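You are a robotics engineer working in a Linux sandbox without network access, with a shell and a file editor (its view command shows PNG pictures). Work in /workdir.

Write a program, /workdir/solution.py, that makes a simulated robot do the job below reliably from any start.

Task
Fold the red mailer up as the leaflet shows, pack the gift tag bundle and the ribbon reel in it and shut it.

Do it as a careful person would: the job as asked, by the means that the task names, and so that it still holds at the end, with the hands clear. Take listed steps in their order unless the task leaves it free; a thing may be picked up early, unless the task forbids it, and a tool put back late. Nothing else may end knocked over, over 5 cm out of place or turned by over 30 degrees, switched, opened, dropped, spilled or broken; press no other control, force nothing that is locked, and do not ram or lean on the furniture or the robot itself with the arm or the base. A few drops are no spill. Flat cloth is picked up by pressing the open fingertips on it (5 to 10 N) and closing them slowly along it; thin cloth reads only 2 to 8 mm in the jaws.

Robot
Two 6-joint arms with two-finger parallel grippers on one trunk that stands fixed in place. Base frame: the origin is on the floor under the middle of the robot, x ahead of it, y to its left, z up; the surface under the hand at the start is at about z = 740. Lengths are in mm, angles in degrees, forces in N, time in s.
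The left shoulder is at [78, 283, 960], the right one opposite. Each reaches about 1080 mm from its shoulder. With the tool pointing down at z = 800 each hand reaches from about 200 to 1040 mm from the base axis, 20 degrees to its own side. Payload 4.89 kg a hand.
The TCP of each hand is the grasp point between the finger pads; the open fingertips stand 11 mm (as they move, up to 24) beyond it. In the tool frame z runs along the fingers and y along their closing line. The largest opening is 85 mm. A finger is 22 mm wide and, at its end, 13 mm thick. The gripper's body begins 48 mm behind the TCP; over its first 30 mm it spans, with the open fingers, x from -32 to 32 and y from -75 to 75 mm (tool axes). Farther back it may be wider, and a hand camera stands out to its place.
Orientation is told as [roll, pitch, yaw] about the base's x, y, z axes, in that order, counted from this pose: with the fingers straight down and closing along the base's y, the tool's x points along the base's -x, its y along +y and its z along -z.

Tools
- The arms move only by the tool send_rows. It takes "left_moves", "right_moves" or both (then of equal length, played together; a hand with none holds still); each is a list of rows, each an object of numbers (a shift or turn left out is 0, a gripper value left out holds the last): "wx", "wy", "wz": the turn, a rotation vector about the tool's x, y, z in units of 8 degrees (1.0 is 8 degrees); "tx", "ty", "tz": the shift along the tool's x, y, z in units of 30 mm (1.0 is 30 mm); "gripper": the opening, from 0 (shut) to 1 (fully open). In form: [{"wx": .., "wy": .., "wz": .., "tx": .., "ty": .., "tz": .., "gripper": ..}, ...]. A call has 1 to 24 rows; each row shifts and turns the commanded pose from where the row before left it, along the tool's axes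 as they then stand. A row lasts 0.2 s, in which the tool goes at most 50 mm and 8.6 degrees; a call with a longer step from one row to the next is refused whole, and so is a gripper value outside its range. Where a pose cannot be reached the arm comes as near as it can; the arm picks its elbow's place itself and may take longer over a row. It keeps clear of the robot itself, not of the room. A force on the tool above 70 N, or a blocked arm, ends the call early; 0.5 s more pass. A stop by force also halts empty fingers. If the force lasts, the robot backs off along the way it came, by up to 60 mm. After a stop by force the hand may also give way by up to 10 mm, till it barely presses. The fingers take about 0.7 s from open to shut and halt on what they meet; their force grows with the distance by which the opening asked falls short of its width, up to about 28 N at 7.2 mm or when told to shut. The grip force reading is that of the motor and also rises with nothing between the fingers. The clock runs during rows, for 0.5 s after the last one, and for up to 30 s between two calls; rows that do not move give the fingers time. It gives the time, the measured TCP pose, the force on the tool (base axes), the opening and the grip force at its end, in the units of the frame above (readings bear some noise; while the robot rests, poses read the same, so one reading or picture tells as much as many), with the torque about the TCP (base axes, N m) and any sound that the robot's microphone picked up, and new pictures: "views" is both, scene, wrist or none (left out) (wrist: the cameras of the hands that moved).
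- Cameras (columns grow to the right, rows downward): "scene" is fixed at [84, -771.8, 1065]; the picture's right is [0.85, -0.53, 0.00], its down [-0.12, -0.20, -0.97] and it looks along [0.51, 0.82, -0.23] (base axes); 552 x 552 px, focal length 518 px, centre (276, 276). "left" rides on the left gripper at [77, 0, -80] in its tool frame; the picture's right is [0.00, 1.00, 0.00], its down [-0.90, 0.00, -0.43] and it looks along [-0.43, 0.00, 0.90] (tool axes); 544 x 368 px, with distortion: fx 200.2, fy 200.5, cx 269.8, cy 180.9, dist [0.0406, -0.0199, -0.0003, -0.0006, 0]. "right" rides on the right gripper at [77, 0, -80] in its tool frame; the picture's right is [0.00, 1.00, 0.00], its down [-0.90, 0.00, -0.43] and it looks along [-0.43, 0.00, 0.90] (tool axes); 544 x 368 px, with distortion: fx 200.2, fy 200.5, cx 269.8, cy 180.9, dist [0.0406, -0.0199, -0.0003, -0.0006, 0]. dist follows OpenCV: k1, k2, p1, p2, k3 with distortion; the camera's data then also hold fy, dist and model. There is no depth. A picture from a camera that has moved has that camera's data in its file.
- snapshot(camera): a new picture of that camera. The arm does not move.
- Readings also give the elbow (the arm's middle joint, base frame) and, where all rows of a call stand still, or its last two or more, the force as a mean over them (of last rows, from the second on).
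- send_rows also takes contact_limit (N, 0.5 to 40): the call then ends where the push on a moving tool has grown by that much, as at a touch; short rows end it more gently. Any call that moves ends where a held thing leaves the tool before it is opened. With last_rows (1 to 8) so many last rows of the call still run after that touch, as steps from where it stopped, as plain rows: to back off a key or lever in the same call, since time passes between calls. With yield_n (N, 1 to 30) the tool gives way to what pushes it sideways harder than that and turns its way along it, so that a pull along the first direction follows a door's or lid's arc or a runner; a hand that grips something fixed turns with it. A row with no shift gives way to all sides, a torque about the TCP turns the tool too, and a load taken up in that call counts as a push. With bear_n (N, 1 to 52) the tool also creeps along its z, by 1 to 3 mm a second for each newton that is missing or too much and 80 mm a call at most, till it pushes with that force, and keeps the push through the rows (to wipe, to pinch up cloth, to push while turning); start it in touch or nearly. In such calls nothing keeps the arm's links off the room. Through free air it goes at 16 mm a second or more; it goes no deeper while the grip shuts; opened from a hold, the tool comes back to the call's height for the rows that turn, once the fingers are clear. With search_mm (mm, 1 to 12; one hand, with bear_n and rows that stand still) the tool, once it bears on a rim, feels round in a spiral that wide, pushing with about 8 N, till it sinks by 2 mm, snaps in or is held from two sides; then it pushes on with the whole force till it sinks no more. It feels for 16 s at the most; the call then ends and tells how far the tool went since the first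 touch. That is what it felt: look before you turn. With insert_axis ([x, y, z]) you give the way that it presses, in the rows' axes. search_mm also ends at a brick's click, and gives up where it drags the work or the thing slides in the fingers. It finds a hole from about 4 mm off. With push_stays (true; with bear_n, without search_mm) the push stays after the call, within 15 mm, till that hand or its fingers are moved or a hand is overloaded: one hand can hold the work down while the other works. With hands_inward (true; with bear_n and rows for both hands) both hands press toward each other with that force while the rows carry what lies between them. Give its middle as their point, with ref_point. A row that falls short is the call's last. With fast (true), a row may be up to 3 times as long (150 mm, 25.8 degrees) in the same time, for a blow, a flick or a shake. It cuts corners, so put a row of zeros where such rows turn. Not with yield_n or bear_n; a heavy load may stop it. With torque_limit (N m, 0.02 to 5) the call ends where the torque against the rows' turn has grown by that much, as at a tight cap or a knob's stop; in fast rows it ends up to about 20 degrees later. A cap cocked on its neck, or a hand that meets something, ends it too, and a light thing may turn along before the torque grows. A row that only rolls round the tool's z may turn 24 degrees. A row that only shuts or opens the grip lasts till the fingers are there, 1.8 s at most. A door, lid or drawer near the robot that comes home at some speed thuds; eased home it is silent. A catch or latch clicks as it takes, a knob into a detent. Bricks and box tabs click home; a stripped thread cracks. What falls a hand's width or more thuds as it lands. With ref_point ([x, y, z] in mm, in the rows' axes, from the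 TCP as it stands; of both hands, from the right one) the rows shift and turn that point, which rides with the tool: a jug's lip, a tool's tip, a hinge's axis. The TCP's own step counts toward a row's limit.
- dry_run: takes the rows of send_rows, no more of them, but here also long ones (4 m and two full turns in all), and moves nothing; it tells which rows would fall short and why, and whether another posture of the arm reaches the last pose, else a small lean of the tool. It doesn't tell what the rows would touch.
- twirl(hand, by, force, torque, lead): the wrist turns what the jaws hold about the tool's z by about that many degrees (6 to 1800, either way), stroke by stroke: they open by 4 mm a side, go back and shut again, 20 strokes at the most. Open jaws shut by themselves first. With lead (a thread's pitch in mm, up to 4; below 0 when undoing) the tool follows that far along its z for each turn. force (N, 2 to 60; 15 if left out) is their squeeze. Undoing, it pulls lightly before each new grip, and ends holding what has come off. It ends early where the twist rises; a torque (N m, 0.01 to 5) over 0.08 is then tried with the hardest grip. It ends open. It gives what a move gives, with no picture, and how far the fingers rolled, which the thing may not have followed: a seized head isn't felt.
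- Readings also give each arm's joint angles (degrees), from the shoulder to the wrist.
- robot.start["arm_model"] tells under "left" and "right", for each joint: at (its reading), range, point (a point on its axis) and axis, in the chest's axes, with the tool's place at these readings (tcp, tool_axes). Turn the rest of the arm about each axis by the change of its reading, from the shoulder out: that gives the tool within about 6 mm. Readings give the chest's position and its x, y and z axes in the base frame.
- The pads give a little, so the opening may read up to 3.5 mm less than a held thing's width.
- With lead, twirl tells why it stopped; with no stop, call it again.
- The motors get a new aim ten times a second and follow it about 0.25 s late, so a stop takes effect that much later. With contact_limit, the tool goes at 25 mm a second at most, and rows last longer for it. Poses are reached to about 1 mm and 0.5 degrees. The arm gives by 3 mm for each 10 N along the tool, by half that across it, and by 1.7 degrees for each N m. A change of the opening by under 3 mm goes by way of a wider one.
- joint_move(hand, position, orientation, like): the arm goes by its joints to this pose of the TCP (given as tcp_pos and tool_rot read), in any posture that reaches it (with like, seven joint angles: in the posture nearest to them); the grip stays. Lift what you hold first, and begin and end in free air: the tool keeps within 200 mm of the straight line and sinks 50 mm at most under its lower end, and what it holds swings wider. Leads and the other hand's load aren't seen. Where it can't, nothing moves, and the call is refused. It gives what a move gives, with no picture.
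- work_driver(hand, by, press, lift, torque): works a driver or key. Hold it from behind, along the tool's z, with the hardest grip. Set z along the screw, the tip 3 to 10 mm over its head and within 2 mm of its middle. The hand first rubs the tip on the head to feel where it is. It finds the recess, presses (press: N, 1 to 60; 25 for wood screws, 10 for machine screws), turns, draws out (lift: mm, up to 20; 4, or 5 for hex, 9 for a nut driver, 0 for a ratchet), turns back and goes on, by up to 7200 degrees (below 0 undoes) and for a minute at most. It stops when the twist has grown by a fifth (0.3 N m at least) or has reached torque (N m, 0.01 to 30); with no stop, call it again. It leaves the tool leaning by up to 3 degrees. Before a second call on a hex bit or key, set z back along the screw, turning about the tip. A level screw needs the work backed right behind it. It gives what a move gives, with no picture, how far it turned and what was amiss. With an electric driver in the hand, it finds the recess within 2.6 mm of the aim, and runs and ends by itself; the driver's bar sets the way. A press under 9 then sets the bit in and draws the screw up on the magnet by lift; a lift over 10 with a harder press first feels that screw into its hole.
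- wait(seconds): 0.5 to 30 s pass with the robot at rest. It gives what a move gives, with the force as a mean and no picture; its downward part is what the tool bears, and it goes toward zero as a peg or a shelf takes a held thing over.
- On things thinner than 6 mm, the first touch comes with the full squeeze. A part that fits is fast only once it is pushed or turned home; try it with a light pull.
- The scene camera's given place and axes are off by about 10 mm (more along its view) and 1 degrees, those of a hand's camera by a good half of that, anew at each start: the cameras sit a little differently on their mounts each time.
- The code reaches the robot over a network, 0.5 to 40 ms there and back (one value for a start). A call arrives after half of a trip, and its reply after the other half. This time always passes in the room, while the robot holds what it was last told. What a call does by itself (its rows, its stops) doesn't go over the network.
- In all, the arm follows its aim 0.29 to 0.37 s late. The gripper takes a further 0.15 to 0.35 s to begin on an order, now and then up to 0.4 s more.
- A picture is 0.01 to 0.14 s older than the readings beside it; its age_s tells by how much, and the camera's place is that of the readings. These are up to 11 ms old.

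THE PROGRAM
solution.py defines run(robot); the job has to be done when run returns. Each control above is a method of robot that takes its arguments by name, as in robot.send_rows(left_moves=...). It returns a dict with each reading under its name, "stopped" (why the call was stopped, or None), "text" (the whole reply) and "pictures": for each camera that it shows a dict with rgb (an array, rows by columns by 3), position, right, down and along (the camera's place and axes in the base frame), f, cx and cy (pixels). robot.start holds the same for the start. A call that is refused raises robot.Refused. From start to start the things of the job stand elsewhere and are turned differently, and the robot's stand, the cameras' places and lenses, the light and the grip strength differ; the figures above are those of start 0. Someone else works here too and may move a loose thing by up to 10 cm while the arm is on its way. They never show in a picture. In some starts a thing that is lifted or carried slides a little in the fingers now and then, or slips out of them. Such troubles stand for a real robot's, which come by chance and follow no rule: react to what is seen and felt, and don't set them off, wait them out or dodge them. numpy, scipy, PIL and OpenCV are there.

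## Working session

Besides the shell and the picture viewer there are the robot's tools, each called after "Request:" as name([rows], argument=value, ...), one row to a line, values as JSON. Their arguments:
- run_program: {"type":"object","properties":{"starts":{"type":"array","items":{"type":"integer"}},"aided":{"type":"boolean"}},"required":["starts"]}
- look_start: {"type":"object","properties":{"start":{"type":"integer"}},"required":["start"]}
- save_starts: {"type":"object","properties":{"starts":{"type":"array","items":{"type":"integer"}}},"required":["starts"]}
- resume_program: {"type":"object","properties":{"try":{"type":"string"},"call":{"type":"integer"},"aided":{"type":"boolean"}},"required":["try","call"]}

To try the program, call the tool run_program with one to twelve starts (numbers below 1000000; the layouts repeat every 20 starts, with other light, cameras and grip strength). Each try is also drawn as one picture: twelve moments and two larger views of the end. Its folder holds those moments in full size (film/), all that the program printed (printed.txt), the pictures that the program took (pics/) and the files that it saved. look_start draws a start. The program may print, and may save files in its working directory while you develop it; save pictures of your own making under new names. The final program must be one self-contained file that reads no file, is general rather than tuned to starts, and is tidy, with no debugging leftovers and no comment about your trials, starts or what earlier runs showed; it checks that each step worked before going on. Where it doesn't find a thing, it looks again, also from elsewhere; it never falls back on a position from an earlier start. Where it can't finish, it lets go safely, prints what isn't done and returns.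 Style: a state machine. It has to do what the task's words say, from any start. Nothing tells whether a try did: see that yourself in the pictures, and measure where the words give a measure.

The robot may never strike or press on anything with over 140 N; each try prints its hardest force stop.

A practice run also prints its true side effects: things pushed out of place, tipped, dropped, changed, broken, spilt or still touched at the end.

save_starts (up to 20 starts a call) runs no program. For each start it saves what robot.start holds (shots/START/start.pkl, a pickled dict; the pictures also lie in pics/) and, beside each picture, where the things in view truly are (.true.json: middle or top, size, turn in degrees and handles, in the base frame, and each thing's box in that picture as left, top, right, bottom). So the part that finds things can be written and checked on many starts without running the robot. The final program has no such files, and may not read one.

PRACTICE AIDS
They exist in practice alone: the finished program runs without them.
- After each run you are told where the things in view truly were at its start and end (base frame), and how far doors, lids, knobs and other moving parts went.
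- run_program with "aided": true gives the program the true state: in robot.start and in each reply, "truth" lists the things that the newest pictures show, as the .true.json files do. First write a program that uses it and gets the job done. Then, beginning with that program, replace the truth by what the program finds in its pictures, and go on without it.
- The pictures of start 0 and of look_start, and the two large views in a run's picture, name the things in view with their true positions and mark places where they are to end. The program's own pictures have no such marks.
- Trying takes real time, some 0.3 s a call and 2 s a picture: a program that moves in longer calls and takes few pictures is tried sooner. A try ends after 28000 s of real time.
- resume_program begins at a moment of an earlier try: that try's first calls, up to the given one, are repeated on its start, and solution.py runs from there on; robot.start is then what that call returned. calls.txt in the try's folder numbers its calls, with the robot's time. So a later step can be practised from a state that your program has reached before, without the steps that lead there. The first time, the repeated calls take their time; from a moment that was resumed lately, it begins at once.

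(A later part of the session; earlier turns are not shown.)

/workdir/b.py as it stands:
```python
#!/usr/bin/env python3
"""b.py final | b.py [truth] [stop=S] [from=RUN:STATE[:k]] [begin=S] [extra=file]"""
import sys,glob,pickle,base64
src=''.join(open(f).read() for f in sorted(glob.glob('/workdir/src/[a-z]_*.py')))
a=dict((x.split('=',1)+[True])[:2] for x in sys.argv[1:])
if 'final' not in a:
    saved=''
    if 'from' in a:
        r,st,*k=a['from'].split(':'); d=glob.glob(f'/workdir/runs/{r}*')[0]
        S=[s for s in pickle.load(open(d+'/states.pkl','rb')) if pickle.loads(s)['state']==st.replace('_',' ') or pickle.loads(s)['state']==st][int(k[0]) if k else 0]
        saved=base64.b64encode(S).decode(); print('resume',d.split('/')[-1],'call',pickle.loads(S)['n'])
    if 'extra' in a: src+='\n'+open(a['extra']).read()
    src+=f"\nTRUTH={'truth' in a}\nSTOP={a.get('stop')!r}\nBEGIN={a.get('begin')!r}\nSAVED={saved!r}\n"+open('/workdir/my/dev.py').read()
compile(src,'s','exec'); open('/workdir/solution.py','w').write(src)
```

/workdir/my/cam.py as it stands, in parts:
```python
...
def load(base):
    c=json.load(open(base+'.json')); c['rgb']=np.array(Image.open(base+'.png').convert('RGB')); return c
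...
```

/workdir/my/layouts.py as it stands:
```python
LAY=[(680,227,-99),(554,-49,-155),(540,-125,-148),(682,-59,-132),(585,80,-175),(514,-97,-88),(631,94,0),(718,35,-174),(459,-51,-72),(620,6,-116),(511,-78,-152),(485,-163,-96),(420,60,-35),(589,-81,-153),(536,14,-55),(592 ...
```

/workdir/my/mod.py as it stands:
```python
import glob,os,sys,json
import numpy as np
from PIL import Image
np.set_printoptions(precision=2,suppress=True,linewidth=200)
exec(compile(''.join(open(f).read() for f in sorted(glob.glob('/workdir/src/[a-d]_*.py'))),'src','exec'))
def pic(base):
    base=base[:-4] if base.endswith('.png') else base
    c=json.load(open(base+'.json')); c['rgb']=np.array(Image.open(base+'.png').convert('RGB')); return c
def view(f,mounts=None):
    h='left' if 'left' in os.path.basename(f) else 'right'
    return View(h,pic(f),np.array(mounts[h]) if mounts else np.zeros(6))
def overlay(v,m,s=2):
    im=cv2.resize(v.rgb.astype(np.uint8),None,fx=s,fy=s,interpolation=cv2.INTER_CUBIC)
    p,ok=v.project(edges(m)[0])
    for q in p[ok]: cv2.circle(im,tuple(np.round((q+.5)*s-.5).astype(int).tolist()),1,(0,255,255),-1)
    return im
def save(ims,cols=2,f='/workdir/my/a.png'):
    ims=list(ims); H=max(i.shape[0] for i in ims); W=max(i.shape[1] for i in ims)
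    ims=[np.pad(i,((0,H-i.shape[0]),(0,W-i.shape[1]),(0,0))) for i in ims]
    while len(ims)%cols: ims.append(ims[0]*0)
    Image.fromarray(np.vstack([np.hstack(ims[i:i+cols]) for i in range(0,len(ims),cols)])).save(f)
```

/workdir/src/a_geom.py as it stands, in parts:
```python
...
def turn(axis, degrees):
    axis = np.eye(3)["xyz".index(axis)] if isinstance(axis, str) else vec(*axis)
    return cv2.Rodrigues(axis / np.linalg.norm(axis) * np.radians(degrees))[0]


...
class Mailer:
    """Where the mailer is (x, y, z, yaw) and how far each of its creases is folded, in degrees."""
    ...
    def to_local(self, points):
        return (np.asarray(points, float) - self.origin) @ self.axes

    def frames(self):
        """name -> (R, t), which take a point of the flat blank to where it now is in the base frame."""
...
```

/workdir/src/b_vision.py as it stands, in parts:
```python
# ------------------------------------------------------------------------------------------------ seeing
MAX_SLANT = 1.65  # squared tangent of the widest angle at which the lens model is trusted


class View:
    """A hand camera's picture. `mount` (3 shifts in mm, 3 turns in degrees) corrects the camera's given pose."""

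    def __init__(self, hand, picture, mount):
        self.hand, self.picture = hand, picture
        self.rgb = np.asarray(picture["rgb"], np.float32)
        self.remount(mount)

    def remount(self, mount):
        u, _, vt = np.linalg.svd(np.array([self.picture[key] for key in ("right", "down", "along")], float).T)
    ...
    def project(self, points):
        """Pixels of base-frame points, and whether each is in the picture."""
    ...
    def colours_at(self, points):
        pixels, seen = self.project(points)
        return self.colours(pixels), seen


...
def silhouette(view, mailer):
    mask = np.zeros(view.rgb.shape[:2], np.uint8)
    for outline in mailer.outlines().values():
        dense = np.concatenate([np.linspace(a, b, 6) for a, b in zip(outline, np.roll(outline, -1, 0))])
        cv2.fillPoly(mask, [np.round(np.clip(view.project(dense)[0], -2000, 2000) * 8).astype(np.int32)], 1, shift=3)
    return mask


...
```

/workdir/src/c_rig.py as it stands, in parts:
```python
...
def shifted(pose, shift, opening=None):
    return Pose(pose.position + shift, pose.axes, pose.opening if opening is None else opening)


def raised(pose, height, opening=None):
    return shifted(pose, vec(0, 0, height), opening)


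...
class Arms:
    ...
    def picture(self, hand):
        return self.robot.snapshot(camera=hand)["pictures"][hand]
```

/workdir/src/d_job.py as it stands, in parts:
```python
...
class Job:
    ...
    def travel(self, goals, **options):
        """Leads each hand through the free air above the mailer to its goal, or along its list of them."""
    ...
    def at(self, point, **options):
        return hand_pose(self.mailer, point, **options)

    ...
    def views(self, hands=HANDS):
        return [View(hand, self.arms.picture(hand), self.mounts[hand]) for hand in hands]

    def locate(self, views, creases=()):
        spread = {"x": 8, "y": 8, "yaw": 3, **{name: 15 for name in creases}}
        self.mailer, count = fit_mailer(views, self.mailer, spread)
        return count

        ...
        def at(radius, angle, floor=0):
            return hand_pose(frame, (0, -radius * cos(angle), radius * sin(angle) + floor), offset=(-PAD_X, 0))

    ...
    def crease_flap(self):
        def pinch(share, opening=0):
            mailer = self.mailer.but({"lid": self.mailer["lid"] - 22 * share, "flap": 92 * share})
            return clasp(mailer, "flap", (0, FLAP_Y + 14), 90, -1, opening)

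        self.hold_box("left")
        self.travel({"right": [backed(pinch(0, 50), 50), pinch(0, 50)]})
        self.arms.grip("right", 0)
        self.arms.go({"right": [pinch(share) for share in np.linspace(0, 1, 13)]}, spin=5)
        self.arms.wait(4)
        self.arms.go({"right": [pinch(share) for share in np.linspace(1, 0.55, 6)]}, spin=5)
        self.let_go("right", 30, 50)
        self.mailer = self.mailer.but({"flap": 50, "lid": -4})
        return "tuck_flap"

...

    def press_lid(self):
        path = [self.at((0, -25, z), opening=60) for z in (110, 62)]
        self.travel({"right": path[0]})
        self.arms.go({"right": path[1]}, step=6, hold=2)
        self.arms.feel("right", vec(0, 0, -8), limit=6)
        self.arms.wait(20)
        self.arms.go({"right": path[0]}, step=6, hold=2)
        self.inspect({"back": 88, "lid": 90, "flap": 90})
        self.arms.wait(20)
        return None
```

Request:
resume_program(try="037_start17", call=192, aided=true)

```text
start 17: the program ran to its end; ended at 586 s after 49 calls; force stops 0; side effects: none; picture: runs/038_start17/film.png
truly, at the start (base frame, mm): red mailer middle [630.0, -1.0, 741.0], turned -81.0 degrees; gift tag bundle middle [768.0, 221.0, 748.0], turned 45.0 degrees; red mailer inside top [634.0, 0.0, 742.0], turned -81.0 degrees; ribbon reel middle [583.0, -248.0, 749.0], turned 157.0 degrees; red mailer left inner wall middle [604.0, 167.0, 741.0], turned to -0.0 degrees (shut 90.0, open 0.0); red mailer right inner wall middle [655.0, -170.0, 741.0], turned to -0.0 degrees (shut 90.0, open 0.0); red mailer left wall top middle [608.0, 138.0, 741.0], turned to -0.0 degrees (shut 90.0, open 0.0); red mailer right wall top middle [651.0, -140.0, 741.0], turned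 to -0.0 degrees (shut 90.0, open 0.0); red mailer left outer wall middle [613.0, 107.0, 741.0], turned to -0.0 degrees (shut 90.0, open 0.0); red mailer right outer wall middle [646.0, -109.0, 741.0], turned to -0.0 degrees (shut 90.0, open 0.0); red mailer left back ear middle [691.0, 110.0, 741.0], turned to 0.0 degrees (shut 90.0, open 0.0); red mailer left front ear middle [537.0, 87.0, 741.0], turned to -0.0 degrees (shut 90.0, open 0.0); red mailer right back ear middle [722.0, -89.0, 741.0], turned to 0.0 degrees (shut 90.0, open 0.0); red mailer right front ear middle [568.0, -112.0, 741.0], turned to -0.0 degrees (shut 90.0, open 0.0); red mailer left lid wing middle [773.0, 115.0, 741.0], turned to 0.0 degrees (shut 90.0, open 0.0); red mailer right lid wing middle [801.0, -70.0, 741.0], turned to 0.0 degrees (shut 90.0, open 0.0)
truly, at the end (base frame, mm): red mailer middle [523.0, 8.0, 741.0], turned -87.0 degrees; gift tag bundle middle [532.0, 21.0, 750.0], turned 3.0 degrees; red mailer inside top [527.0, 8.0, 742.0], turned -87.0 degrees; ribbon reel middle [548.0, -31.0, 751.0], turned 158.0 degrees; red mailer left lid wing middle [561.0, 82.0, 851.0], turned to 92.9 degrees (shut 90.0, open 0.0); red mailer tuck flap middle [594.0, 12.0, 922.0], turned to 0.0 degrees (shut 90.0, open 0.0); red mailer right lid wing middle [569.0, -60.0, 851.0], turned to 94.9 degrees (shut 90.0, open 0.0); red mailer lid middle [586.0, 11.0, 847.0], turned to 0.4 degrees (shut 90.0, open 0.0); red mailer left wall top middle [519.0, 87.0, 798.0], turned to 87.2 degrees (shut 90.0, open 0.0); red mailer right wall top middle [528.0, -71.0, 798.0], turned to 87.6 degrees (shut 90.0, open 0.0); red mailer left back ear middle [551.0, 88.0, 770.0], turned to 89.4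 degrees (shut 90.0, open 0.0); red mailer left outer wall middle [519.0, 89.0, 770.0], turned to 89.5 degrees (shut 90.0, open 0.0); red mailer left inner wall middle [519.0, 84.0, 770.0], turned to 92.0 degrees (shut 90.0, open 0.0); red mailer right outer wall middle [528.0, -73.0, 770.0], turned to 89.5 degrees (shut 90.0, open 0.0); red mailer right inner wall middle [528.0, -68.0, 770.0], turned to 91.6 degrees (shut 90.0, open 0.0); red mailer right back ear middle [560.0, -69.0, 770.0], turned to 89.4 degrees (shut 90.0, open 0.0)
truly, parts that move: red mailer left inner wall turns from 90 (shut) to 0 (open) degrees: -0 at the start, -0 to 156 on the way, 92 at the end; red mailer right inner wall turns from 90 (shut) to 0 (open) degrees: -0 at the start, -0 to 155.9 on the way, 91.6 at the end; red mailer left wall top turns from 90 (shut) to 0 (open) degrees: -0 at the start, -0.3 to 88.4 on the way, 87.2 at the end; red mailer right wall top turns from 90 (shut) to 0 (open) degrees: -0 at the start, -0.1 to 89.5 on the way, 87.6 at the end; red mailer left outer wall turns from 90 (shut) to 0 (open) degrees: -0 at the start, -0 to 90.4 on the way, 89.5 at the end; red mailer right outer wall turns from 90 (shut) to 0 (open) degrees: -0 at the start, -0 to 90.4 on the way, 89.5 at the end; red mailer left back ear turns from 90 (shut) to 0 (open) degrees: 0 at the start, 0 to 90 on the way, 89.4 at the end; red mailer left front ear turns from 90 (shut) to 0 (open) degrees: -0 at the start, -0 to 95.8 on the way, 89.4 at the end
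-22,5.1)o52 REEL[507, -313, 749, 156, 0]
#196 470s pick<pack R(313,-21,55.3)o52 REEL[508, -311, 799, 156, 0]
#197 474s travel<set_down R(5,22,13.4)o52 REEL[545, -2, 757, 156, 0]
#198 477s feel<set_down R(3,21,7.0)o52 STOP REEL[545, -1, 751, 156, 0]
#199 478s grip<set_down R(3,21,8.4)o59
#200 479s set_down<pack R(2,21,88.4)o59
#201 481s grip<pack R(2,22,83.6)o0
#202 486s pack R(-6,19,90.2)o0 REEL[546, -36, 751, 154, 0]
#203 490s travel<pack R(335,-14,179.9)o85
#204 493s travel<pick L(-329,-31,16.1)o85
#205 494s grip<pick L(-328,-31,5.1)o44
#206 495s pick<pack L(-329,-31,55.0)o44 BUN[505, 330, 798, 0, 0]
#207 500s travel<set_down L(-15,-9,8.4)o44 M[525, 5, 741, -87, 0] BUN[534, 20, 751, 1, 1] REEL[548, -32, 751, 155, 0]
#208 502s feel<set_down L(-14,-9,7.4)o44 F(1.2,-0.5,0.5) STOP
#209 503s grip<set_down L(-11,-10,8.6)o51 M[525, 9, 741, -87, 0] BUN[533, 23, 750, 1, 0] REEL[549, -31, 751, 157, 0]
#210 504s set_down<pack L(-11,-12,87.5)o51
#211 507s travel<inspect L(-117,13,242.1)o85 R(131,-0,242.8)o85
   locate #213 661 0.4s err(-1.1,-0.8,-0.4) LFE:96/89
== fold_wings at call 213
#214 510s travel<fold_wings R(340,-26,179.4)o85
#215 516s travel<hold_lid L(-41,67,145.9)o50
#216 517s travel<hold_lid L(-41,67,146.1)o50
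#217 518s grip<hold_lid L(-39,67,143.4)o2
#218 523s travel<fold_wings R(104,93,118.7)o0
#219 528s fold_wings R(63,33,120.0)o0 RW=133
#220 530s fold_wings R(47,43,119.9)o0 RW=161
#221 536s wait<fold_wings L(-39,68,143.4)o2 R(47,43,119.9)o0 BUN[532, 22, 750, 3, 0]
#222 538s fold_wings R(105,15,174.0)o0 RW=95
#223 540s grip<let_go L(-40,68,144.8)o40
#224 541s let_go<fold_wings L(-80,73,202.6)o40
#225 546s travel<inspect L(-124,17,245.3)o85 R(124,6,244.9)o85
   locate #227 659 0.5s err(-1.0,-0.9,-0.2) 
#228 550s travel<fold_wings L(-323,8,180.2)o85
#229 555s travel<hold_lid R(42,66,146.2)o50
#230 556s travel<hold_lid R(42,66,146.3)o50
#231 558s grip<hold_lid R(40,66,143.7)o2
#232 562s travel<fold_wings L(-100,90,120.5)o0
#233 568s fold_wings L(-66,32,117.6)o0 LW=129 M[523, 7, 741, -87, 0]
#234 569s fold_wings L(-52,42,117.5)o0 LW=158
#235 575s wait<fold_wings L(-50,42,117.5)o0 R(40,66,143.7)o2
#236 578s fold_wings L(-107,15,171.8)o0 LW=93
#237 579s grip<let_go R(41,67,145.1)o40
#238 580s let_go<fold_wings R(80,74,203.0)o40
#239 586s travel<inspect L(-127,18,240.7)o85 R(125,4,243.8)o85
   locate #241 666 0.4s err(-1.0,-0.7,-0.0) 
== crease_flap at call 241
TRUE LI=92 RI=92 LT=87 RT=88 LO=90 RO=90 LBE=89 LFE=89 RBE=89 RFE=89 LW=93 RW=95 front=86 back=83
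```

View /workdir/runs/038_start17/film.png

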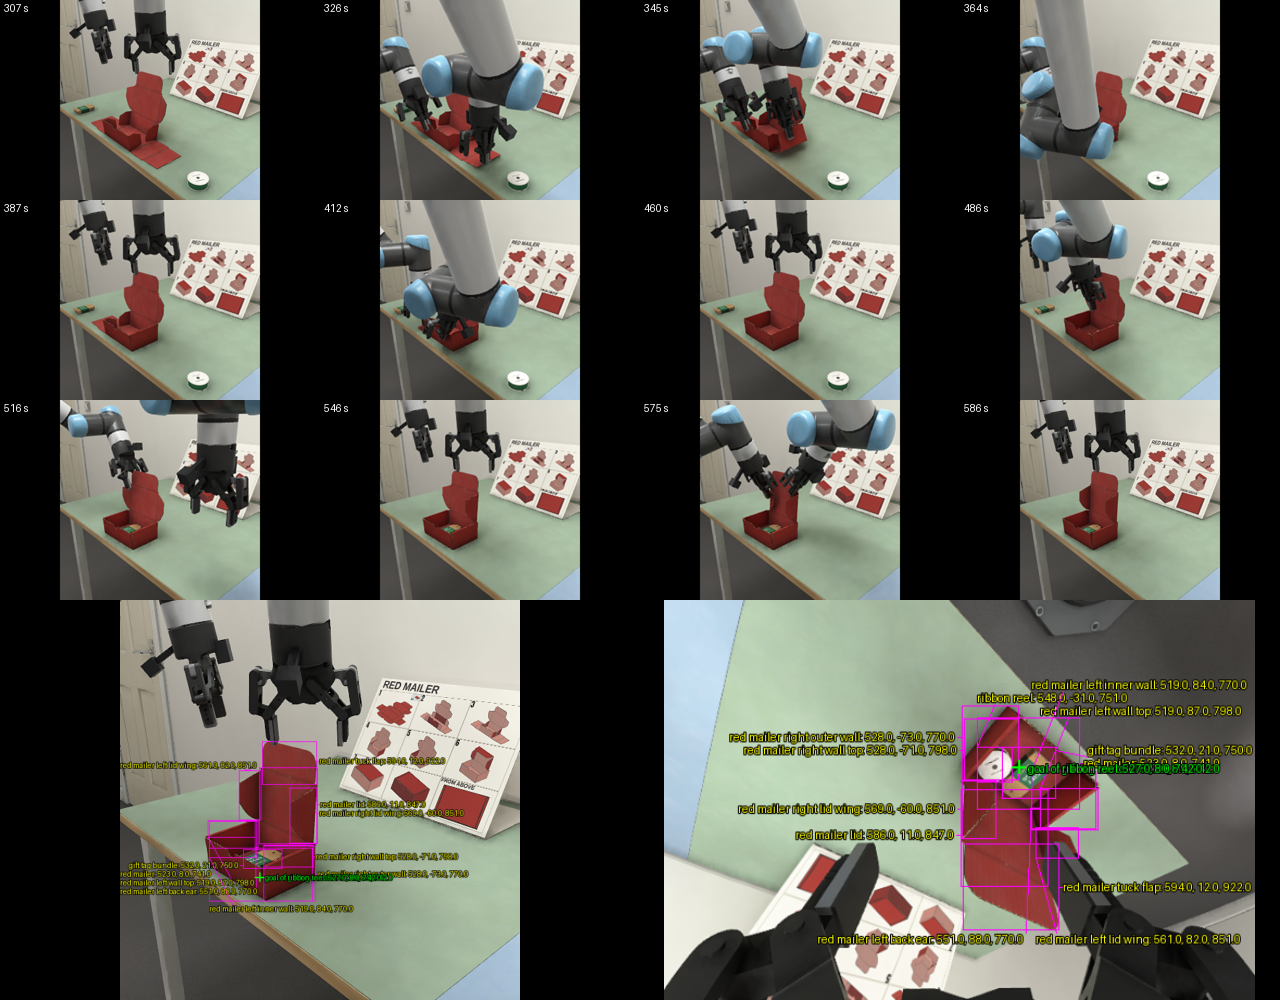

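```bash
cd /workdir && ./b.py truth from=038:crease_flap; ls runs/038_start17/pics | tail -8
```

```text
resume 038_start17 call 241
275_left.json
275_left.png
276_right.json
276_right.png
290_left.json
290_left.png
291_right.json
291_right.png
```

Request:
resume_program(try="038_start17", call=241, aided=true)

```text
start 17: the program ran to its end; ended at 694 s after 33 calls; force stops 0; side effects: none; picture: runs/039_start17/film.png
truly, at the start (base frame, mm): red mailer middle [630.0, -1.0, 741.0], turned -81.0 degrees; gift tag bundle middle [768.0, 221.0, 748.0], turned 45.0 degrees; red mailer inside top [634.0, 0.0, 742.0], turned -81.0 degrees; ribbon reel middle [583.0, -248.0, 749.0], turned 157.0 degrees; red mailer left inner wall middle [604.0, 167.0, 741.0], turned to -0.0 degrees (shut 90.0, open 0.0); red mailer right inner wall middle [655.0, -170.0, 741.0], turned to -0.0 degrees (shut 90.0, open 0.0); red mailer left wall top middle [608.0, 138.0, 741.0], turned to -0.0 degrees (shut 90.0, open 0.0); red mailer right wall top middle [651.0, -140.0, 741.0], turned to -0.0 degrees (shut 90.0, open 0.0); red mailer left outer wall middle [613.0, 107.0, 741.0], turned to -0.0 degrees (shut 90.0, open 0.0); red mailer right outer wall middle [646.0, -109.0, 741.0], turned to -0.0 degrees (shut 90.0, open 0.0); red mailer left back ear middle [691.0, 110.0, 741.0], turned to 0.0 degrees (shut 90.0, open 0.0); red mailer left front ear middle [537.0, 87.0, 741.0], turned to -0.0 degrees (shut 90.0, open 0.0); red mailer right back ear middle [722.0, -89.0, 741.0], turned to 0.0 degrees (shut 90.0, open 0.0); red mailer right front ear middle [568.0, -112.0, 741.0], turned to -0.0 degrees (shut 90.0, open 0.0); red mailer left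 lid wing middle [773.0, 115.0, 741.0], turned to 0.0 degrees (shut 90.0, open 0.0); red mailer right lid wing middle [801.0, -70.0, 741.0], turned to 0.0 degrees (shut 90.0, open 0.0)
truly, at the end (base frame, mm): red mailer middle [525.0, 7.0, 741.0], turned -87.0 degrees; gift tag bundle middle [533.0, 20.0, 750.0], turned 2.0 degrees; red mailer inside top [529.0, 7.0, 742.0], turned -87.0 degrees; ribbon reel middle [549.0, -32.0, 751.0], turned 157.0 degrees; red mailer left lid wing middle [570.0, 81.0, 852.0], turned to 92.9 degrees (shut 90.0, open 0.0); red mailer right lid wing middle [577.0, -61.0, 852.0], turned to 94.8 degrees (shut 90.0, open 0.0); red mailer right wall top middle [529.0, -72.0, 798.0], turned to 87.4 degrees (shut 90.0, open 0.0); red mailer left wall top middle [521.0, 86.0, 798.0], turned to 87.1 degrees (shut 90.0, open 0.0); red mailer left outer wall middle [521.0, 88.0, 770.0], turned to 89.5 degrees (shut 90.0, open 0.0); red mailer right outer wall middle [529.0, -74.0, 770.0], turned to 89.5 degrees (shut 90.0, open 0.0); red mailer left back ear middle [553.0, 87.0, 770.0], turned to 89.4 degrees (shut 90.0, open 0.0); red mailer left inner wall middle [521.0, 83.0, 770.0], turned to 92.2 degrees (shut 90.0, open 0.0); red mailer right inner wall middle [528.0, -69.0, 770.0], turned to 91.9 degrees (shut 90.0, open 0.0); red mailer right front ear middle [498.0, -73.0, 769.0], turned to 89.4 degrees (shut 90.0, open 0.0); red mailer left front ear middle [490.0, 84.0, 769.0], turned to 89.4 degrees (shut 90.0, open 0.0); red mailer tuck flap middle [590.0, 10.0, 914.0], turned to 52.0 degrees (shut 90.0, open 0.0)
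truly, parts that move: red mailer left inner wall turns from 90 (shut) to 0 (open) degrees: -0 at the start, -0 to 92.2 on the way, 92.2 at the end; red mailer right inner wall turns from 90 (shut) to 0 (open) degrees: -0 at the start, -0 to 91.9 on the way, 91.9 at the end; red mailer left wall top turns from 90 (shut) to 0 (open) degrees: -0 at the start, -0 to 87.4 on the way, 87.1 at the end; red mailer right wall top turns from 90 (shut) to 0 (open) degrees: -0 at the start, -0 to 87.8 on the way, 87.4 at the end; red mailer left outer wall turns from 90 (shut) to 0 (open) degrees: -0 at the start, -0 to 89.5 on the way, 89.5 at the end; red mailer right outer wall turns from 90 (shut) to 0 (open) degrees: -0 at the start, -0 to 89.5 on the way, 89.5 at the end; red mailer left back ear turns from 90 (shut) to 0 (open) degrees: 0 at the start, 0 to 89.6 on the way, 89.4 at the end; red mailer left front ear turns from 90 (shut) to 0 (open) degrees: -0 at the start, -0 to 89.6 on the way, 89.4 at the end
== crease_flap at call 241
#242 590s travel<hold_box L(-88,-2,61.7)o55
#243 591s press<hold_box L(-87,-1,54.8)o57 F(-0.4,-1.3,16.3)
#244 595s travel<crease_flap R(-1,71,175.4)o50
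#245 596s grip<crease_flap R(-1,70,172.8)o2
#246 602s crease_flap R(-1,89,154.4)o2 F(-3.0,-0.6,3.1) lid=-21 flap=88
#247 603s crease_flap R(-1,90,152.9)o2 F(-2.3,0.5,1.4) flap=92
#248 607s wait<crease_flap L(-88,-1,54.7)o57 F(-0.3,-1.2,22.4) R(-1,90,152.9)o2 F(-2.0,-0.1,3.0)
#249 610s crease_flap R(-1,81,165.6)o2 F(-1.1,2.3,6.2) lid=-12 flap=52
#250 612s grip<let_go R(-1,80,166.6)o30 lid=-9
#251 613s let_go<crease_flap R(-1,54,205.0)o30
== tuck_flap at call 251
#252 617s travel<tuck_flap R(6,46,189.5)o30 lid=-11 flap=58
#253 619s tuck_flap R(8,44,175.0)o30 F(-0.8,-0.2,1.2) lid=-16 flap=80
#254 621s tuck_flap R(9,10,166.6)o30 lid=-7 flap=52
#255 623s tuck_flap R(9,-23,150.0)o30
#256 625s tuck_flap R(8,-45,127.5)o30
#257 627s tuck_flap R(8,-56,109.0)o30
#258 628s tuck_flap R(9,-56,96.5)o30
#259 630s tuck_flap R(9,-53,88.3)o30
#260 632s tuck_flap R(9,-54,80.0)o30
#261 633s tuck_flap R(8,-56,70.8)o30
#262 635s tuck_flap R(8,-59,60.5)o30
#263 636s tuck_flap R(9,-84,68.7)o30
== press_lid at call 263
#264 639s travel<press_lid R(1,-28,109.5)o60
#265 642s press_lid R(-1,-25,61.2)o60
#266 644s feel<press_lid R(-1,-25,54.4)o60
#267 664s wait<press_lid L(-88,-2,54.4)o56 F(-0.3,-0.7,21.4) R(-1,-26,54.6)o60 M[525, 7, 741, -87, 0]
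#268 667s press_lid R(-1,-27,111.7)o60
#269 668s ease_off<travel L(-89,-2,54.9)o55 STOP:stopped in row 3 (left hand): the held thing left the tool; the commanded pose is now the measured one
#270 670s ease_off<travel L(-88,-2,65.5)o55
#271 672s travel<inspect L(-125,16,130.2)o85 R(123,2,132.0)o85
   locate #273 343 0.5s err(-1.2,-0.6,-0.3) lid:94/-7 flap:90/52
#274 694s wait<press_lid L(-125,16,130.2)o85 R(123,2,132.0)o85
TRUE LI=92 RI=92 LT=87 RT=87 LO=90 RO=90 LBE=89 LFE=89 RBE=89 RFE=89 LW=93 RW=95 front=86 back=84 lid=-7 flap=52
```

```bash
cd /workdir && python3 - <<'E'
s=open('src/d_job.py').read()
a=s.index('        self.mailer = self.mailer.but({"flap": 50, "lid": -4})'); b=s.index('    def press_lid')
s=s[:a]+'''        self.mailer = self.mailer.but({"flap": 52, "lid": -8})
        return "lower_lid"

    def on_outside(self, panel, y, angles, edge):
        """The hand upright, with the front (1) or rear (-1) edge of its fingertips on the outside of a panel."""
        R, t = self.mailer.but(angles).frames()[panel]
        return self.at(self.mailer.to_local(R @ vec(12, y, 0) + t), opening=24, offset=(edge * PAD_X, 0))

    def lower_lid(self):
        path = [self.on_outside("lid", FLAP_Y - 12, {"back": 89, "lid": angle}, 1) for angle in (-35, *range(-10, 71, 10))]
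        self.travel({"right": path[0]})
        self.arms.go({"right": path}, step=12, hold=10)
        self.arms.go({"right": [*path[:3:-1], raised(path[3], 30)]}, step=15)
        self.mailer = self.mailer.but({"back": 86, "lid": 35})
        self.locate(self.views(), creases=["lid", "flap"])
        return "tuck_flap"

    def tuck_flap(self):
        stages = [(self.mailer["lid"], self.mailer["flap"], self.mailer["back"]), (44, 64, 89), (48, 78, 89), (50, 92, 89),
                  (53, 104, 89), (58, 108, 89), (64, 108, 89), (70, 106, 89)]
        path = [self.on_outside("flap", FLAP_Y + 28, dict(zip(("lid", "flap", "back"), stage)), -1) for stage in stages]
        self.travel({"right": raised(path[0], 20)})
        for pose in path:
            self.arms.go({"right": pose}, step=8, hold=3)
            self.views()
        self.arms.go({"right": shifted(path[-1], self.mailer.axes @ vec(0, -25, 8))}, hold=3)
        self.mailer = self.mailer.but({"back": 88, "lid": 73, "flap": 100})
        self.views()
        return "press_lid"

'''+s[b:]
open('src/d_job.py','w').write(s)
E
./b.py truth from=039:tuck_flap begin=lower_lid
```

```text
resume 039_start17 call 251
```

Request:
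resume_program(try="039_start17", call=251, aided=true)

```text
start 17: the program ran to its end; ended at 703 s after 45 calls; force stops 0; side effects: none; picture: runs/040_start17/film.png
truly, at the start (base frame, mm): red mailer middle [630.0, -1.0, 741.0], turned -81.0 degrees; gift tag bundle middle [768.0, 221.0, 748.0], turned 45.0 degrees; red mailer inside top [634.0, 0.0, 742.0], turned -81.0 degrees; ribbon reel middle [583.0, -248.0, 749.0], turned 157.0 degrees; red mailer left inner wall middle [604.0, 167.0, 741.0], turned to -0.0 degrees (shut 90.0, open 0.0); red mailer right inner wall middle [655.0, -170.0, 741.0], turned to -0.0 degrees (shut 90.0, open 0.0); red mailer left wall top middle [608.0, 138.0, 741.0], turned to -0.0 degrees (shut 90.0, open 0.0); red mailer right wall top middle [651.0, -140.0, 741.0], turned to -0.0 degrees (shut 90.0, open 0.0); red mailer left outer wall middle [613.0, 107.0, 741.0], turned to -0.0 degrees (shut 90.0, open 0.0); red mailer right outer wall middle [646.0, -109.0, 741.0], turned to -0.0 degrees (shut 90.0, open 0.0); red mailer left back ear middle [691.0, 110.0, 741.0], turned to 0.0 degrees (shut 90.0, open 0.0); red mailer left front ear middle [537.0, 87.0, 741.0], turned to -0.0 degrees (shut 90.0, open 0.0); red mailer right back ear middle [722.0, -89.0, 741.0], turned to 0.0 degrees (shut 90.0, open 0.0); red mailer right front ear middle [568.0, -112.0, 741.0], turned to -0.0 degrees (shut 90.0, open 0.0); red mailer left lid wing middle [773.0, 115.0, 741.0], turned to 0.0 degrees (shut 90.0, open 0.0); red mailer right lid wing middle [801.0, -70.0, 741.0], turned to 0.0 degrees (shut 90.0, open 0.0)
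truly, at the end (base frame, mm): red mailer left wall top middle [521.0, 86.0, 798.0], turned to 87.1 degrees (shut 90.0, open 0.0); red mailer right wall top middle [529.0, -71.0, 798.0], turned to 87.2 degrees (shut 90.0, open 0.0); red mailer left lid wing middle [521.0, 79.0, 775.0], turned to 92.9 degrees (shut 90.0, open 0.0); red mailer left outer wall middle [521.0, 88.0, 770.0], turned to 89.5 degrees (shut 90.0, open 0.0); red mailer right lid wing middle [528.0, -63.0, 775.0], turned to 94.8 degrees (shut 90.0, open 0.0); red mailer right outer wall middle [529.0, -74.0, 770.0], turned to 89.5 degrees (shut 90.0, open 0.0); red mailer left inner wall middle [521.0, 83.0, 770.0], turned to 92.2 degrees (shut 90.0, open 0.0); red mailer right inner wall middle [528.0, -69.0, 770.0], turned to 92.1 degrees (shut 90.0, open 0.0); red mailer right front ear middle [498.0, -73.0, 769.0], turned to 89.4 degrees (shut 90.0, open 0.0); red mailer left front ear middle [490.0, 84.0, 769.0], turned to 89.8 degrees (shut 90.0, open 0.0); red mailer lid middle [525.0, 7.0, 796.0], turned to 91.1 degrees (shut 90.0, open 0.0); red mailer back wall middle [575.0, 10.0, 770.0], turned to 91.2 degrees (shut 90.0, open 0.0); red mailer tuck flap middle [475.0, 5.0, 768.0], turned to 88.3 degrees (shut 90.0, open 0.0); red mailer front wall middle [472.0, 5.0, 769.0], turned to 85.8 degrees (shut 90.0, open 0.0)
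truly, parts that move: red mailer left inner wall turns from 90 (shut) to 0 (open) degrees: -0 at the start, -0 to 92.2 on the way, 92.2 at the end; red mailer right inner wall turns from 90 (shut) to 0 (open) degrees: -0 at the start, -0 to 92.1 on the way, 92.1 at the end; red mailer left wall top turns from 90 (shut) to 0 (open) degrees: -0 at the start, -0 to 87.2 on the way, 87.1 at the end; red mailer right wall top turns from 90 (shut) to 0 (open) degrees: -0 at the start, -0 to 87.6 on the way, 87.2 at the end; red mailer left outer wall turns from 90 (shut) to 0 (open) degrees: -0 at the start, -0 to 90.2 on the way, 89.5 at the end; red mailer right outer wall turns from 90 (shut) to 0 (open) degrees: -0 at the start, -0 to 89.5 on the way, 89.5 at the end; red mailer left back ear turns from 90 (shut) to 0 (open) degrees: 0 at the start, 0 to 89.7 on the way, 89.5 at the end; red mailer left front ear turns from 90 (shut) to 0 (open) degrees: -0 at the start, -0 to 89.8 on the way, 89.8 at the end
== lower_lid at call 251
#252 617s travel<lower_lid R(11,115,128.3)o24
#253 623s lower_lid R(12,-20,90.7)o24 back=91 lid=67
#254 625s lower_lid R(12,-20,90.7)o24
#255 628s lower_lid R(12,48,175.2)o24 lid=38
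   locate #257 138 0.5s err(-0.4,-1.4,-2.0) back:86/91 lid:46/38 flap:42/51
== tuck_flap at call 257
#258 631s travel<tuck_flap R(13,-52,158.8)o24
#259 633s tuck_flap R(12,-53,134.0)o24
#262 634s tuck_flap R(12,-56,121.5)o24 lid=44 flap=63
#265 636s tuck_flap R(12,-57,108.8)o24 lid=48 flap=77
#268 638s tuck_flap R(11,-55,100.8)o24 F(0.8,-1.6,1.0) lid=50 flap=91
#271 640s tuck_flap R(11,-53,92.7)o24 F(0.3,-2.2,1.1) lid=54 flap=104
#274 641s tuck_flap R(12,-54,84.5)o24 F(-1.2,-2.4,1.0) lid=58 flap=108
#277 643s tuck_flap R(12,-56,73.5)o24 F(-0.1,-1.5,0.9) lid=65
#280 644s tuck_flap R(12,-58,64.0)o24 F(0.5,-1.7,0.8) lid=70 flap=106
#283 646s tuck_flap R(12,-83,70.7)o24 flap=101
== press_lid at call 285
#286 648s travel<press_lid R(1,-28,107.8)o60
#287 651s press_lid R(-0,-26,62.9)o60 lid=86 flap=93
#288 653s feel<press_lid R(-1,-26,55.7)o60 F(0.1,-0.2,2.6) lid=91 flap=88
#289 673s wait<press_lid L(-88,-2,54.3)o57 F(-0.3,-0.5,21.8) R(-1,-26,55.7)o60 F(0.1,0.5,2.3)
#290 676s press_lid R(-0,-26,111.5)o60
#291 678s ease_off<travel L(-89,-4,55.4)o55 STOP:stopped in row 4 (left hand): the held thing left the tool; the commanded pose is now the measured one
#292 679s ease_off<travel L(-87,-2,67.3)o55
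#293 682s travel<inspect L(-123,16,129.4)o85 R(125,2,130.3)o85
   locate #295 413 0.5s err(-0.9,-0.9,-0.3) lid:86/91
#296 703s wait<press_lid L(-123,16,129.4)o85 R(125,2,130.3)o85
TRUE LI=92 RI=92 LT=87 RT=87 LO=90 RO=90 LBE=90 LFE=90 RBE=89 RFE=89 LW=93 RW=95 front=86 back=91 lid=91 flap=88
```

View /workdir/runs/040_start17/film.png

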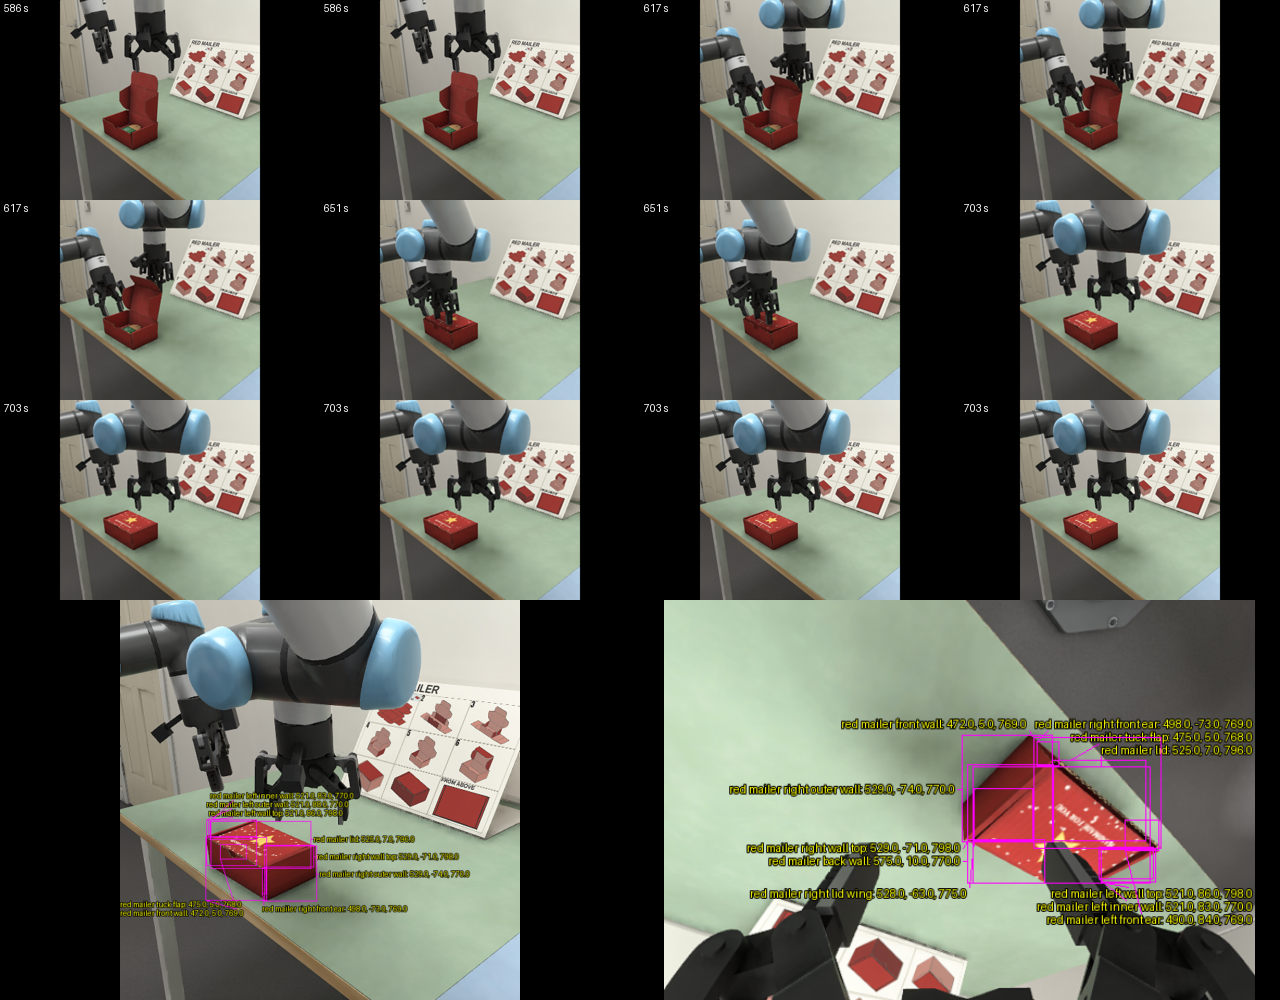

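```bash
cd /workdir && cat my/layouts.py | head -30; ls runs/012_start20/pics | head -20; ls shots/0 shots/0/pics; cat runs/012_start20/printed.txt | cut -c1-200 | head -20
```

```text
LAY=[(680,227,-99),(554,-49,-155),(540,-125,-148),(682,-59,-132),(585,80,-175),(514,-97,-88),(631,94,0),(718,35,-174),(459,-51,-72),(620,6,-116),(511,-78,-152),(485,-163,-96),(420,60,-35),(589,-81,-153),(536,14,-55),(592,114,-73),(563,-152,-59),(630,-1,-81),(515,26,-136),(547,45,152)]
000_left.json
000_left.png
000_right.json
000_right.png
000_scene.json
000_scene.png
002_left.json
002_left.png
003_right.json
003_right.png
006_left.json
006_left.png
007_right.json
007_right.png
009_left.json
009_left.png
010_right.json
010_right.png
shots/0:
pics
start.pkl

shots/0/pics:
000_left.json
000_left.png
000_left.true.json
000_right.json
000_right.png
000_right.true.json
000_scene.json
000_scene.png
000_scene.true.json
[680.1 226.9 740. ] -98.93749095164475 1608 {'left': array([-0.4, -3. , 11.5,  0.1, -0.8, -0.2]), 'right': array([  3. ,   5.4, -13.1,   0.2,   0.2,   0.4])}
```

```bash
cd /workdir && cat > my/x.py <<'E'
exec(open('/workdir/my/mod.py').read())
ims=[]
for s in (20,23,25,27,28,29):
    d=f'runs/012_start{s}/pics/'
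    for f in ('002_left','003_right'):
        ims.append(cv2.resize(view(d+f+'.png').rgb.astype(np.uint8),None,fx=.75,fy=.75,interpolation=cv2.INTER_AREA))
save(ims,4)
E
python3 my/x.py
```

```text
(no output)
```

View /workdir/my/a.png

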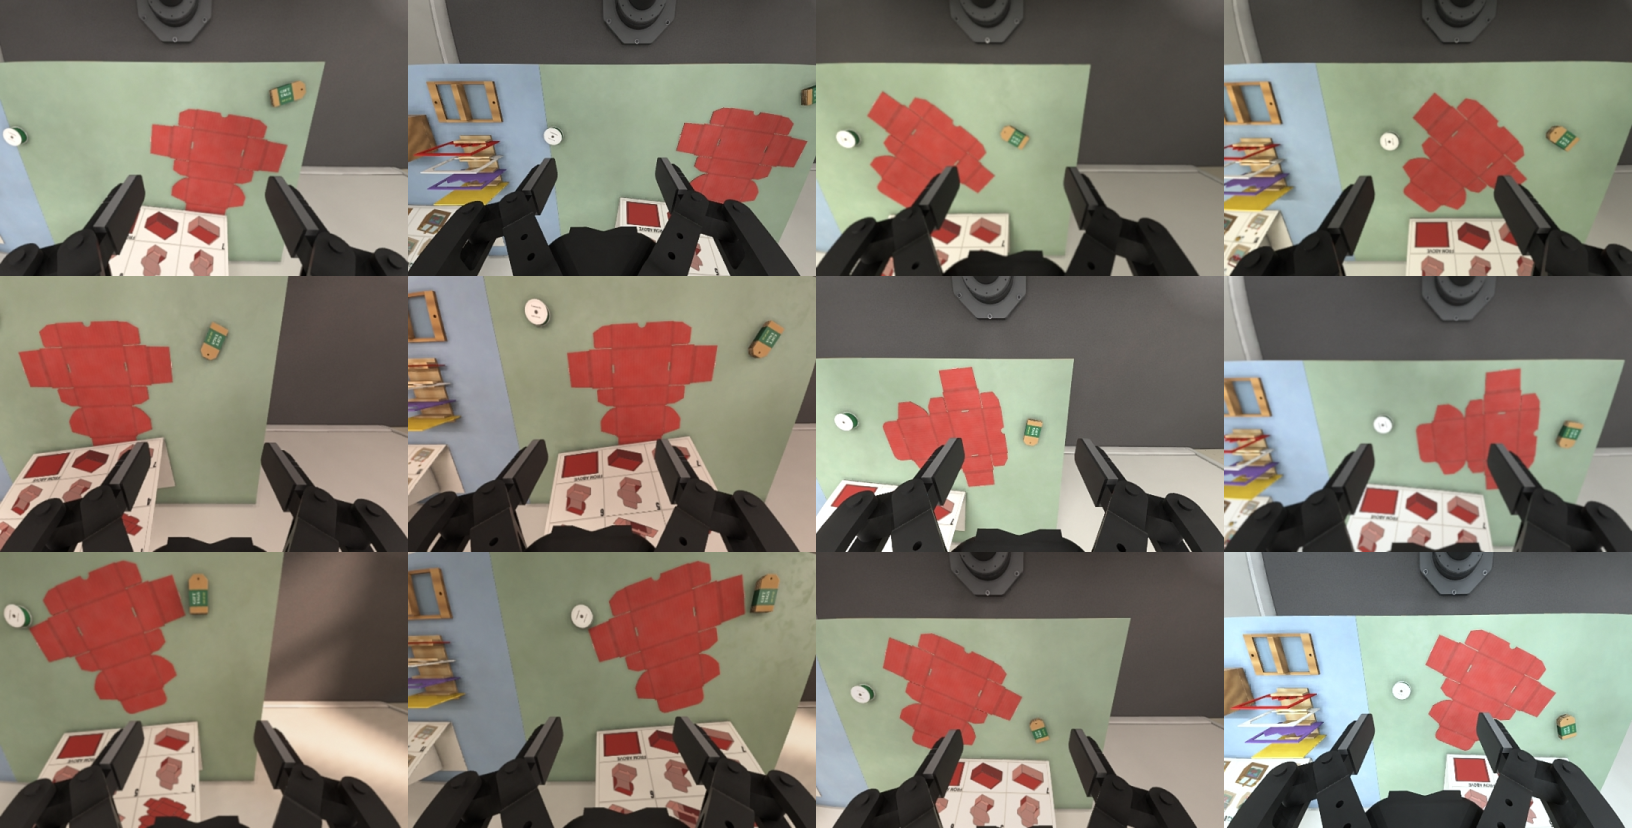

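```bash
cd /workdir && cat > my/x.py <<'E'
exec(open('/workdir/my/mod.py').read()); exec(open('my/layouts.py').read())
np.set_printoptions(precision=0)
for s in range(20,30):
    d=f'runs/012_start{s}/pics/'; m=Mailer(*LAY[s-20][:2],740,LAY[s-20][2])
    for h in HANDS:
        o=f'{s} {h[0]}'
        for f in sorted(glob.glob(d+f'0*_{h}.png'))[1::2]:
            v=view(f); k=silhouette(v,m); ins=cv2.erode(k,np.ones((9,9)))>0; ring=(cv2.dilate(k,np.ones((31,31)))-cv2.dilate(k,np.ones((15,15))))>0
            a=v.rgb[ins]; a=a[a[:,0]>1.3*a[:,1]]; b=v.rgb[ring]; b=b[b.max(1)>70]
            R,M=np.median(a,0),np.median(b,0)
            o+=f' | red{R} mat{M} n{R/M*[150,175,135]}'
        print(o)
E
python3 my/x.py | sed 's/\. / /g;s/\.\]/]/g'
```

```text
20 l | red[191  78  70] mat[168 177 151] n[171  77  63] | red[179  74  66] mat[152 164 138] n[177  79  65]
20 r | red[168  69  62] mat[150 162 140] n[168  75  60] | red[146  60  53] mat[134 143 121] n[163  73  59]
21 l | red[206  89  81] mat[180 200 172] n[172  78  64] | red[222  95  87] mat[193 211 182] n[173  79  65]
21 r | red[199  85  77] mat[179 198 171] n[167  75  61] | red[200  85  77] mat[188 208 180] n[160  72  58]
22 l | red[207  82  74] mat[176 184 156] n[176  78  64] | red[192  76  68] mat[163 169 143] n[177  79  64]
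22 r | red[156  62  55] mat[138 150 126] n[170  72  59] | red[167  67  60] mat[147 158 136] n[170  74  60]
23 l | red[195  81  69] mat[173 190 154] n[169  75  60] | red[167  69  58] mat[148 162 130] n[169  75  60]
23 r | red[169  70  59] mat[154 170 138] n[165  72  58] | red[165  68  58] mat[148 164 132] n[167  73  59]
24 l | red[213  90  81] mat[180 197 168] n[177  80  65] | red[207  87  78] mat[179 196 167] n[173  78  63]
24 r | red[187  76  68] mat[159 171 146] n[176  78  63] | red[158  63  56] mat[143 154 131] n[166  72  58]
25 l | red[181  69  60] mat[158 161 134] n[172  75  60] | red[158  60  52] mat[135 135 110] n[176  78  64]
25 r | red[179  67  58] mat[158 158 130] n[170  74  60] | red[154  57  49] mat[133 132 107] n[174  76  62]
26 l | red[225  97  85] mat[195 215 181] n[173  79  63] | red[212  91  79] mat[189 209 175] n[168  76  61]
26 r | red[183  77  70] mat[161 178 154] n[170  76  61] | red[156  65  58] mat[143 158 136] n[164  72  58]
27 l | red[214  91  82] mat[191 210 181] n[168  76  61] | red[217  92  83] mat[192 211 180] n[170  76  62]
27 r | red[183  78  72] mat[165 185 161] n[166  74  60] | red[141  58  53] mat[131 146 127] n[161  70  56]
28 l | red[162  61  52] mat[134 139 112] n[181  77  63] | red[181  69  58] mat[153 157 126] n[177  77  62]
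28 r | red[157  60  50] mat[132 137 111] n[178  77  61] | red[155  59  50] mat[135 140 112] n[172  74  60]
29 l | red[190  77  68] mat[163 173 145] n[175  78  63]
29 r | red[221 103  98] mat[195 229 206] n[170  79  64]
```

```bash
cd /workdir && python3 - <<'E'
s=open('src/b_vision.py').read()
s=s.replace('''is trusted

''','''is trusted
MAT = vec(150, 175, 135)


def balanced(rgb):
    """The picture with its brightness and colour cast set so that the green mat has the colour MAT."""
    rgb = np.asarray(rgb, np.float32)
    green = 2 * rgb[..., 1] / (rgb[..., 0] + rgb[..., 2] + 1)
    mat = rgb[(green > 1.07) & (green < 1.25) & (rgb.min(-1) > 70)]
    return rgb * (MAT / np.median(mat, 0)).astype(np.float32) if len(mat) > 3000 else rgb

''',1)
s=s.replace('self.rgb = np.asarray(picture["rgb"], np.float32)','self.rgb = balanced(picture["rgb"])')
open('src/b_vision.py','w').write(s)
s=open('my/mod.py').read().replace('v.rgb.astype(np.uint8)','np.clip(v.rgb,0,255).astype(np.uint8)')
s+='''
def truth(s):
    T={}
    for f in glob.glob(f'/workdir/shots/{s%20}/pics/*.true.json'):
        d=json.load(open(f)); d=d if isinstance(d,list) else d.get('things') or d.get('truth')
        T.update({t['name']:t for t in d})
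    return T
def u8(a): return np.clip(a,0,255).astype(np.uint8)
'''
open('my/mod.py','w').write(s)
E
cat > my/x.py <<'E'
exec(open('/workdir/my/mod.py').read())
ims=[]
for s in range(20):
    T=truth(s); print(s,*[(n[:6],np.round(T[n]['centre'][:2]).astype(int).tolist(),round(T[n]['yaw'])) for n in T if 'mailer' not in n and 'goal' not in n][:4])
for name,z in (('gift tag bundle',756),('ribbon reel',758)):
  for s in (20,21,23,25,26,28,29,27):
    t=truth(s).get(name)
    if not t: continue
    vs=[view(f) for f in glob.glob(f'runs/012_start{s}/pics/0*t.png')]
    c=vec(*t['centre'][:2],z)
    v=min([v for v in vs if v.project(c)[1]],key=lambda v:np.linalg.norm(v.position-c)+2*np.linalg.norm((v.position-c)[:2]))
    g=np.arange(-60,60,.6); P=np.stack([*np.meshgrid(g,g),np.zeros((len(g),)*2)],-1)@turn('z',t['yaw']).T+c
    ims.append(u8(v.colours_at(P)[0]))
    if s in(20,25,29): print(name,[ims[-1][y,x].tolist() for x,y in ((100,100),(100,78),(55,80),(145,115),(100,125),(125,100))])
save(ims,8)
E
python3 my/x.py
```

```text
0 ('gift t', [520, 401], 109) ('ribbon', [642, -355], 62)
1 ('gift t', [646, 222], -140) ('ribbon', [445, -247], -36) ('backin', [704, -640], -90) ('mounta', [656, -640], -90)
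2 ('gift t', [591, 203], 147) ('ribbon', [465, -333], 82) ('villag', [610, -690], -90) ('snow c', [658, -690], -90)
3 ('gift t', [642, 183], -122) ('ribbon', [649, -303], -177) ('snow c', [708, -690], -90) ('villag', [660, -690], -90)
4 ('gift t', [512, 331], 113) ('ribbon', [665, -334], -73)
5 ('gift t', [454, 215], -24) ('ribbon', [391, -356], 78) ('backin', [654, -690], -90) ('mounta', [606, -690], -90)
6 ('gift t', [537, 461], -159) ('ribbon', [756, -186], -9)
7 ('gift t', [708, 229], -11) ('ribbon', [673, -324], -169)
8 ('gift t', [399, 186], -179) ('ribbon', [448, -265], 156) ('backin', [654, -690], -90)
9 ('gift t', [777, 259], -160) ('ribbon', [649, -264], -115) ('villag', [660, -590], -90)
10 ('gift t', [577, 169], -123) ('ribbon', [383, -291], 25)
11 ('gift t', [565, 97], -63) ('ribbon', [396, -442], 45) ('backin', [654, -740], -90) ('mounta', [606, -740], -90)
12 ('gift t', [369, 268], 59) ('ribbon', [432, -340], -25)
13 ('gift t', [493, 80], -149) ('ribbon', [558, -414], 150) ('villag', [610, -690], -90) ('snow c', [658, -690], -90)
14 ('gift t', [715, 290], 138) ('ribbon', [641, -270], -10)
15 ('gift t', [399, 152], 99) ('ribbon', [552, -259], -157)
16 ('gift t', [638, 242], -118) ('ribbon', [517, -448], -131)
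17 ('gift t', [768, 221], 45) ('ribbon', [583, -248], 157)
18 ('gift t', [422, 458], -63) ('ribbon', [567, -308], 93)
19 ('gift t', [497, 334], -139) ('ribbon', [624, -136], -169)
gift tag bundle [[91, 133, 98], [116, 154, 95], [187, 157, 93], [183, 153, 92], [75, 122, 84], [141, 140, 89]]
gift tag bundle [[123, 169, 129], [108, 145, 90], [143, 145, 89], [184, 153, 90], [141, 187, 148], [185, 154, 90]]
gift tag bundle [[54, 102, 60], [54, 99, 61], [62, 98, 56], [160, 133, 78], [55, 103, 61], [182, 151, 92]]
ribbon reel [[162, 166, 141], [240, 249, 218], [143, 168, 169], [127, 149, 118], [234, 242, 211], [240, 248, 218]]
ribbon reel [[239, 255, 248], [209, 226, 194], [237, 255, 235], [145, 168, 131], [238, 255, 240], [239, 255, 238]]
ribbon reel [[175, 179, 153], [195, 198, 170], [119, 139, 108], [139, 158, 126], [198, 198, 171], [199, 198, 171]]
```

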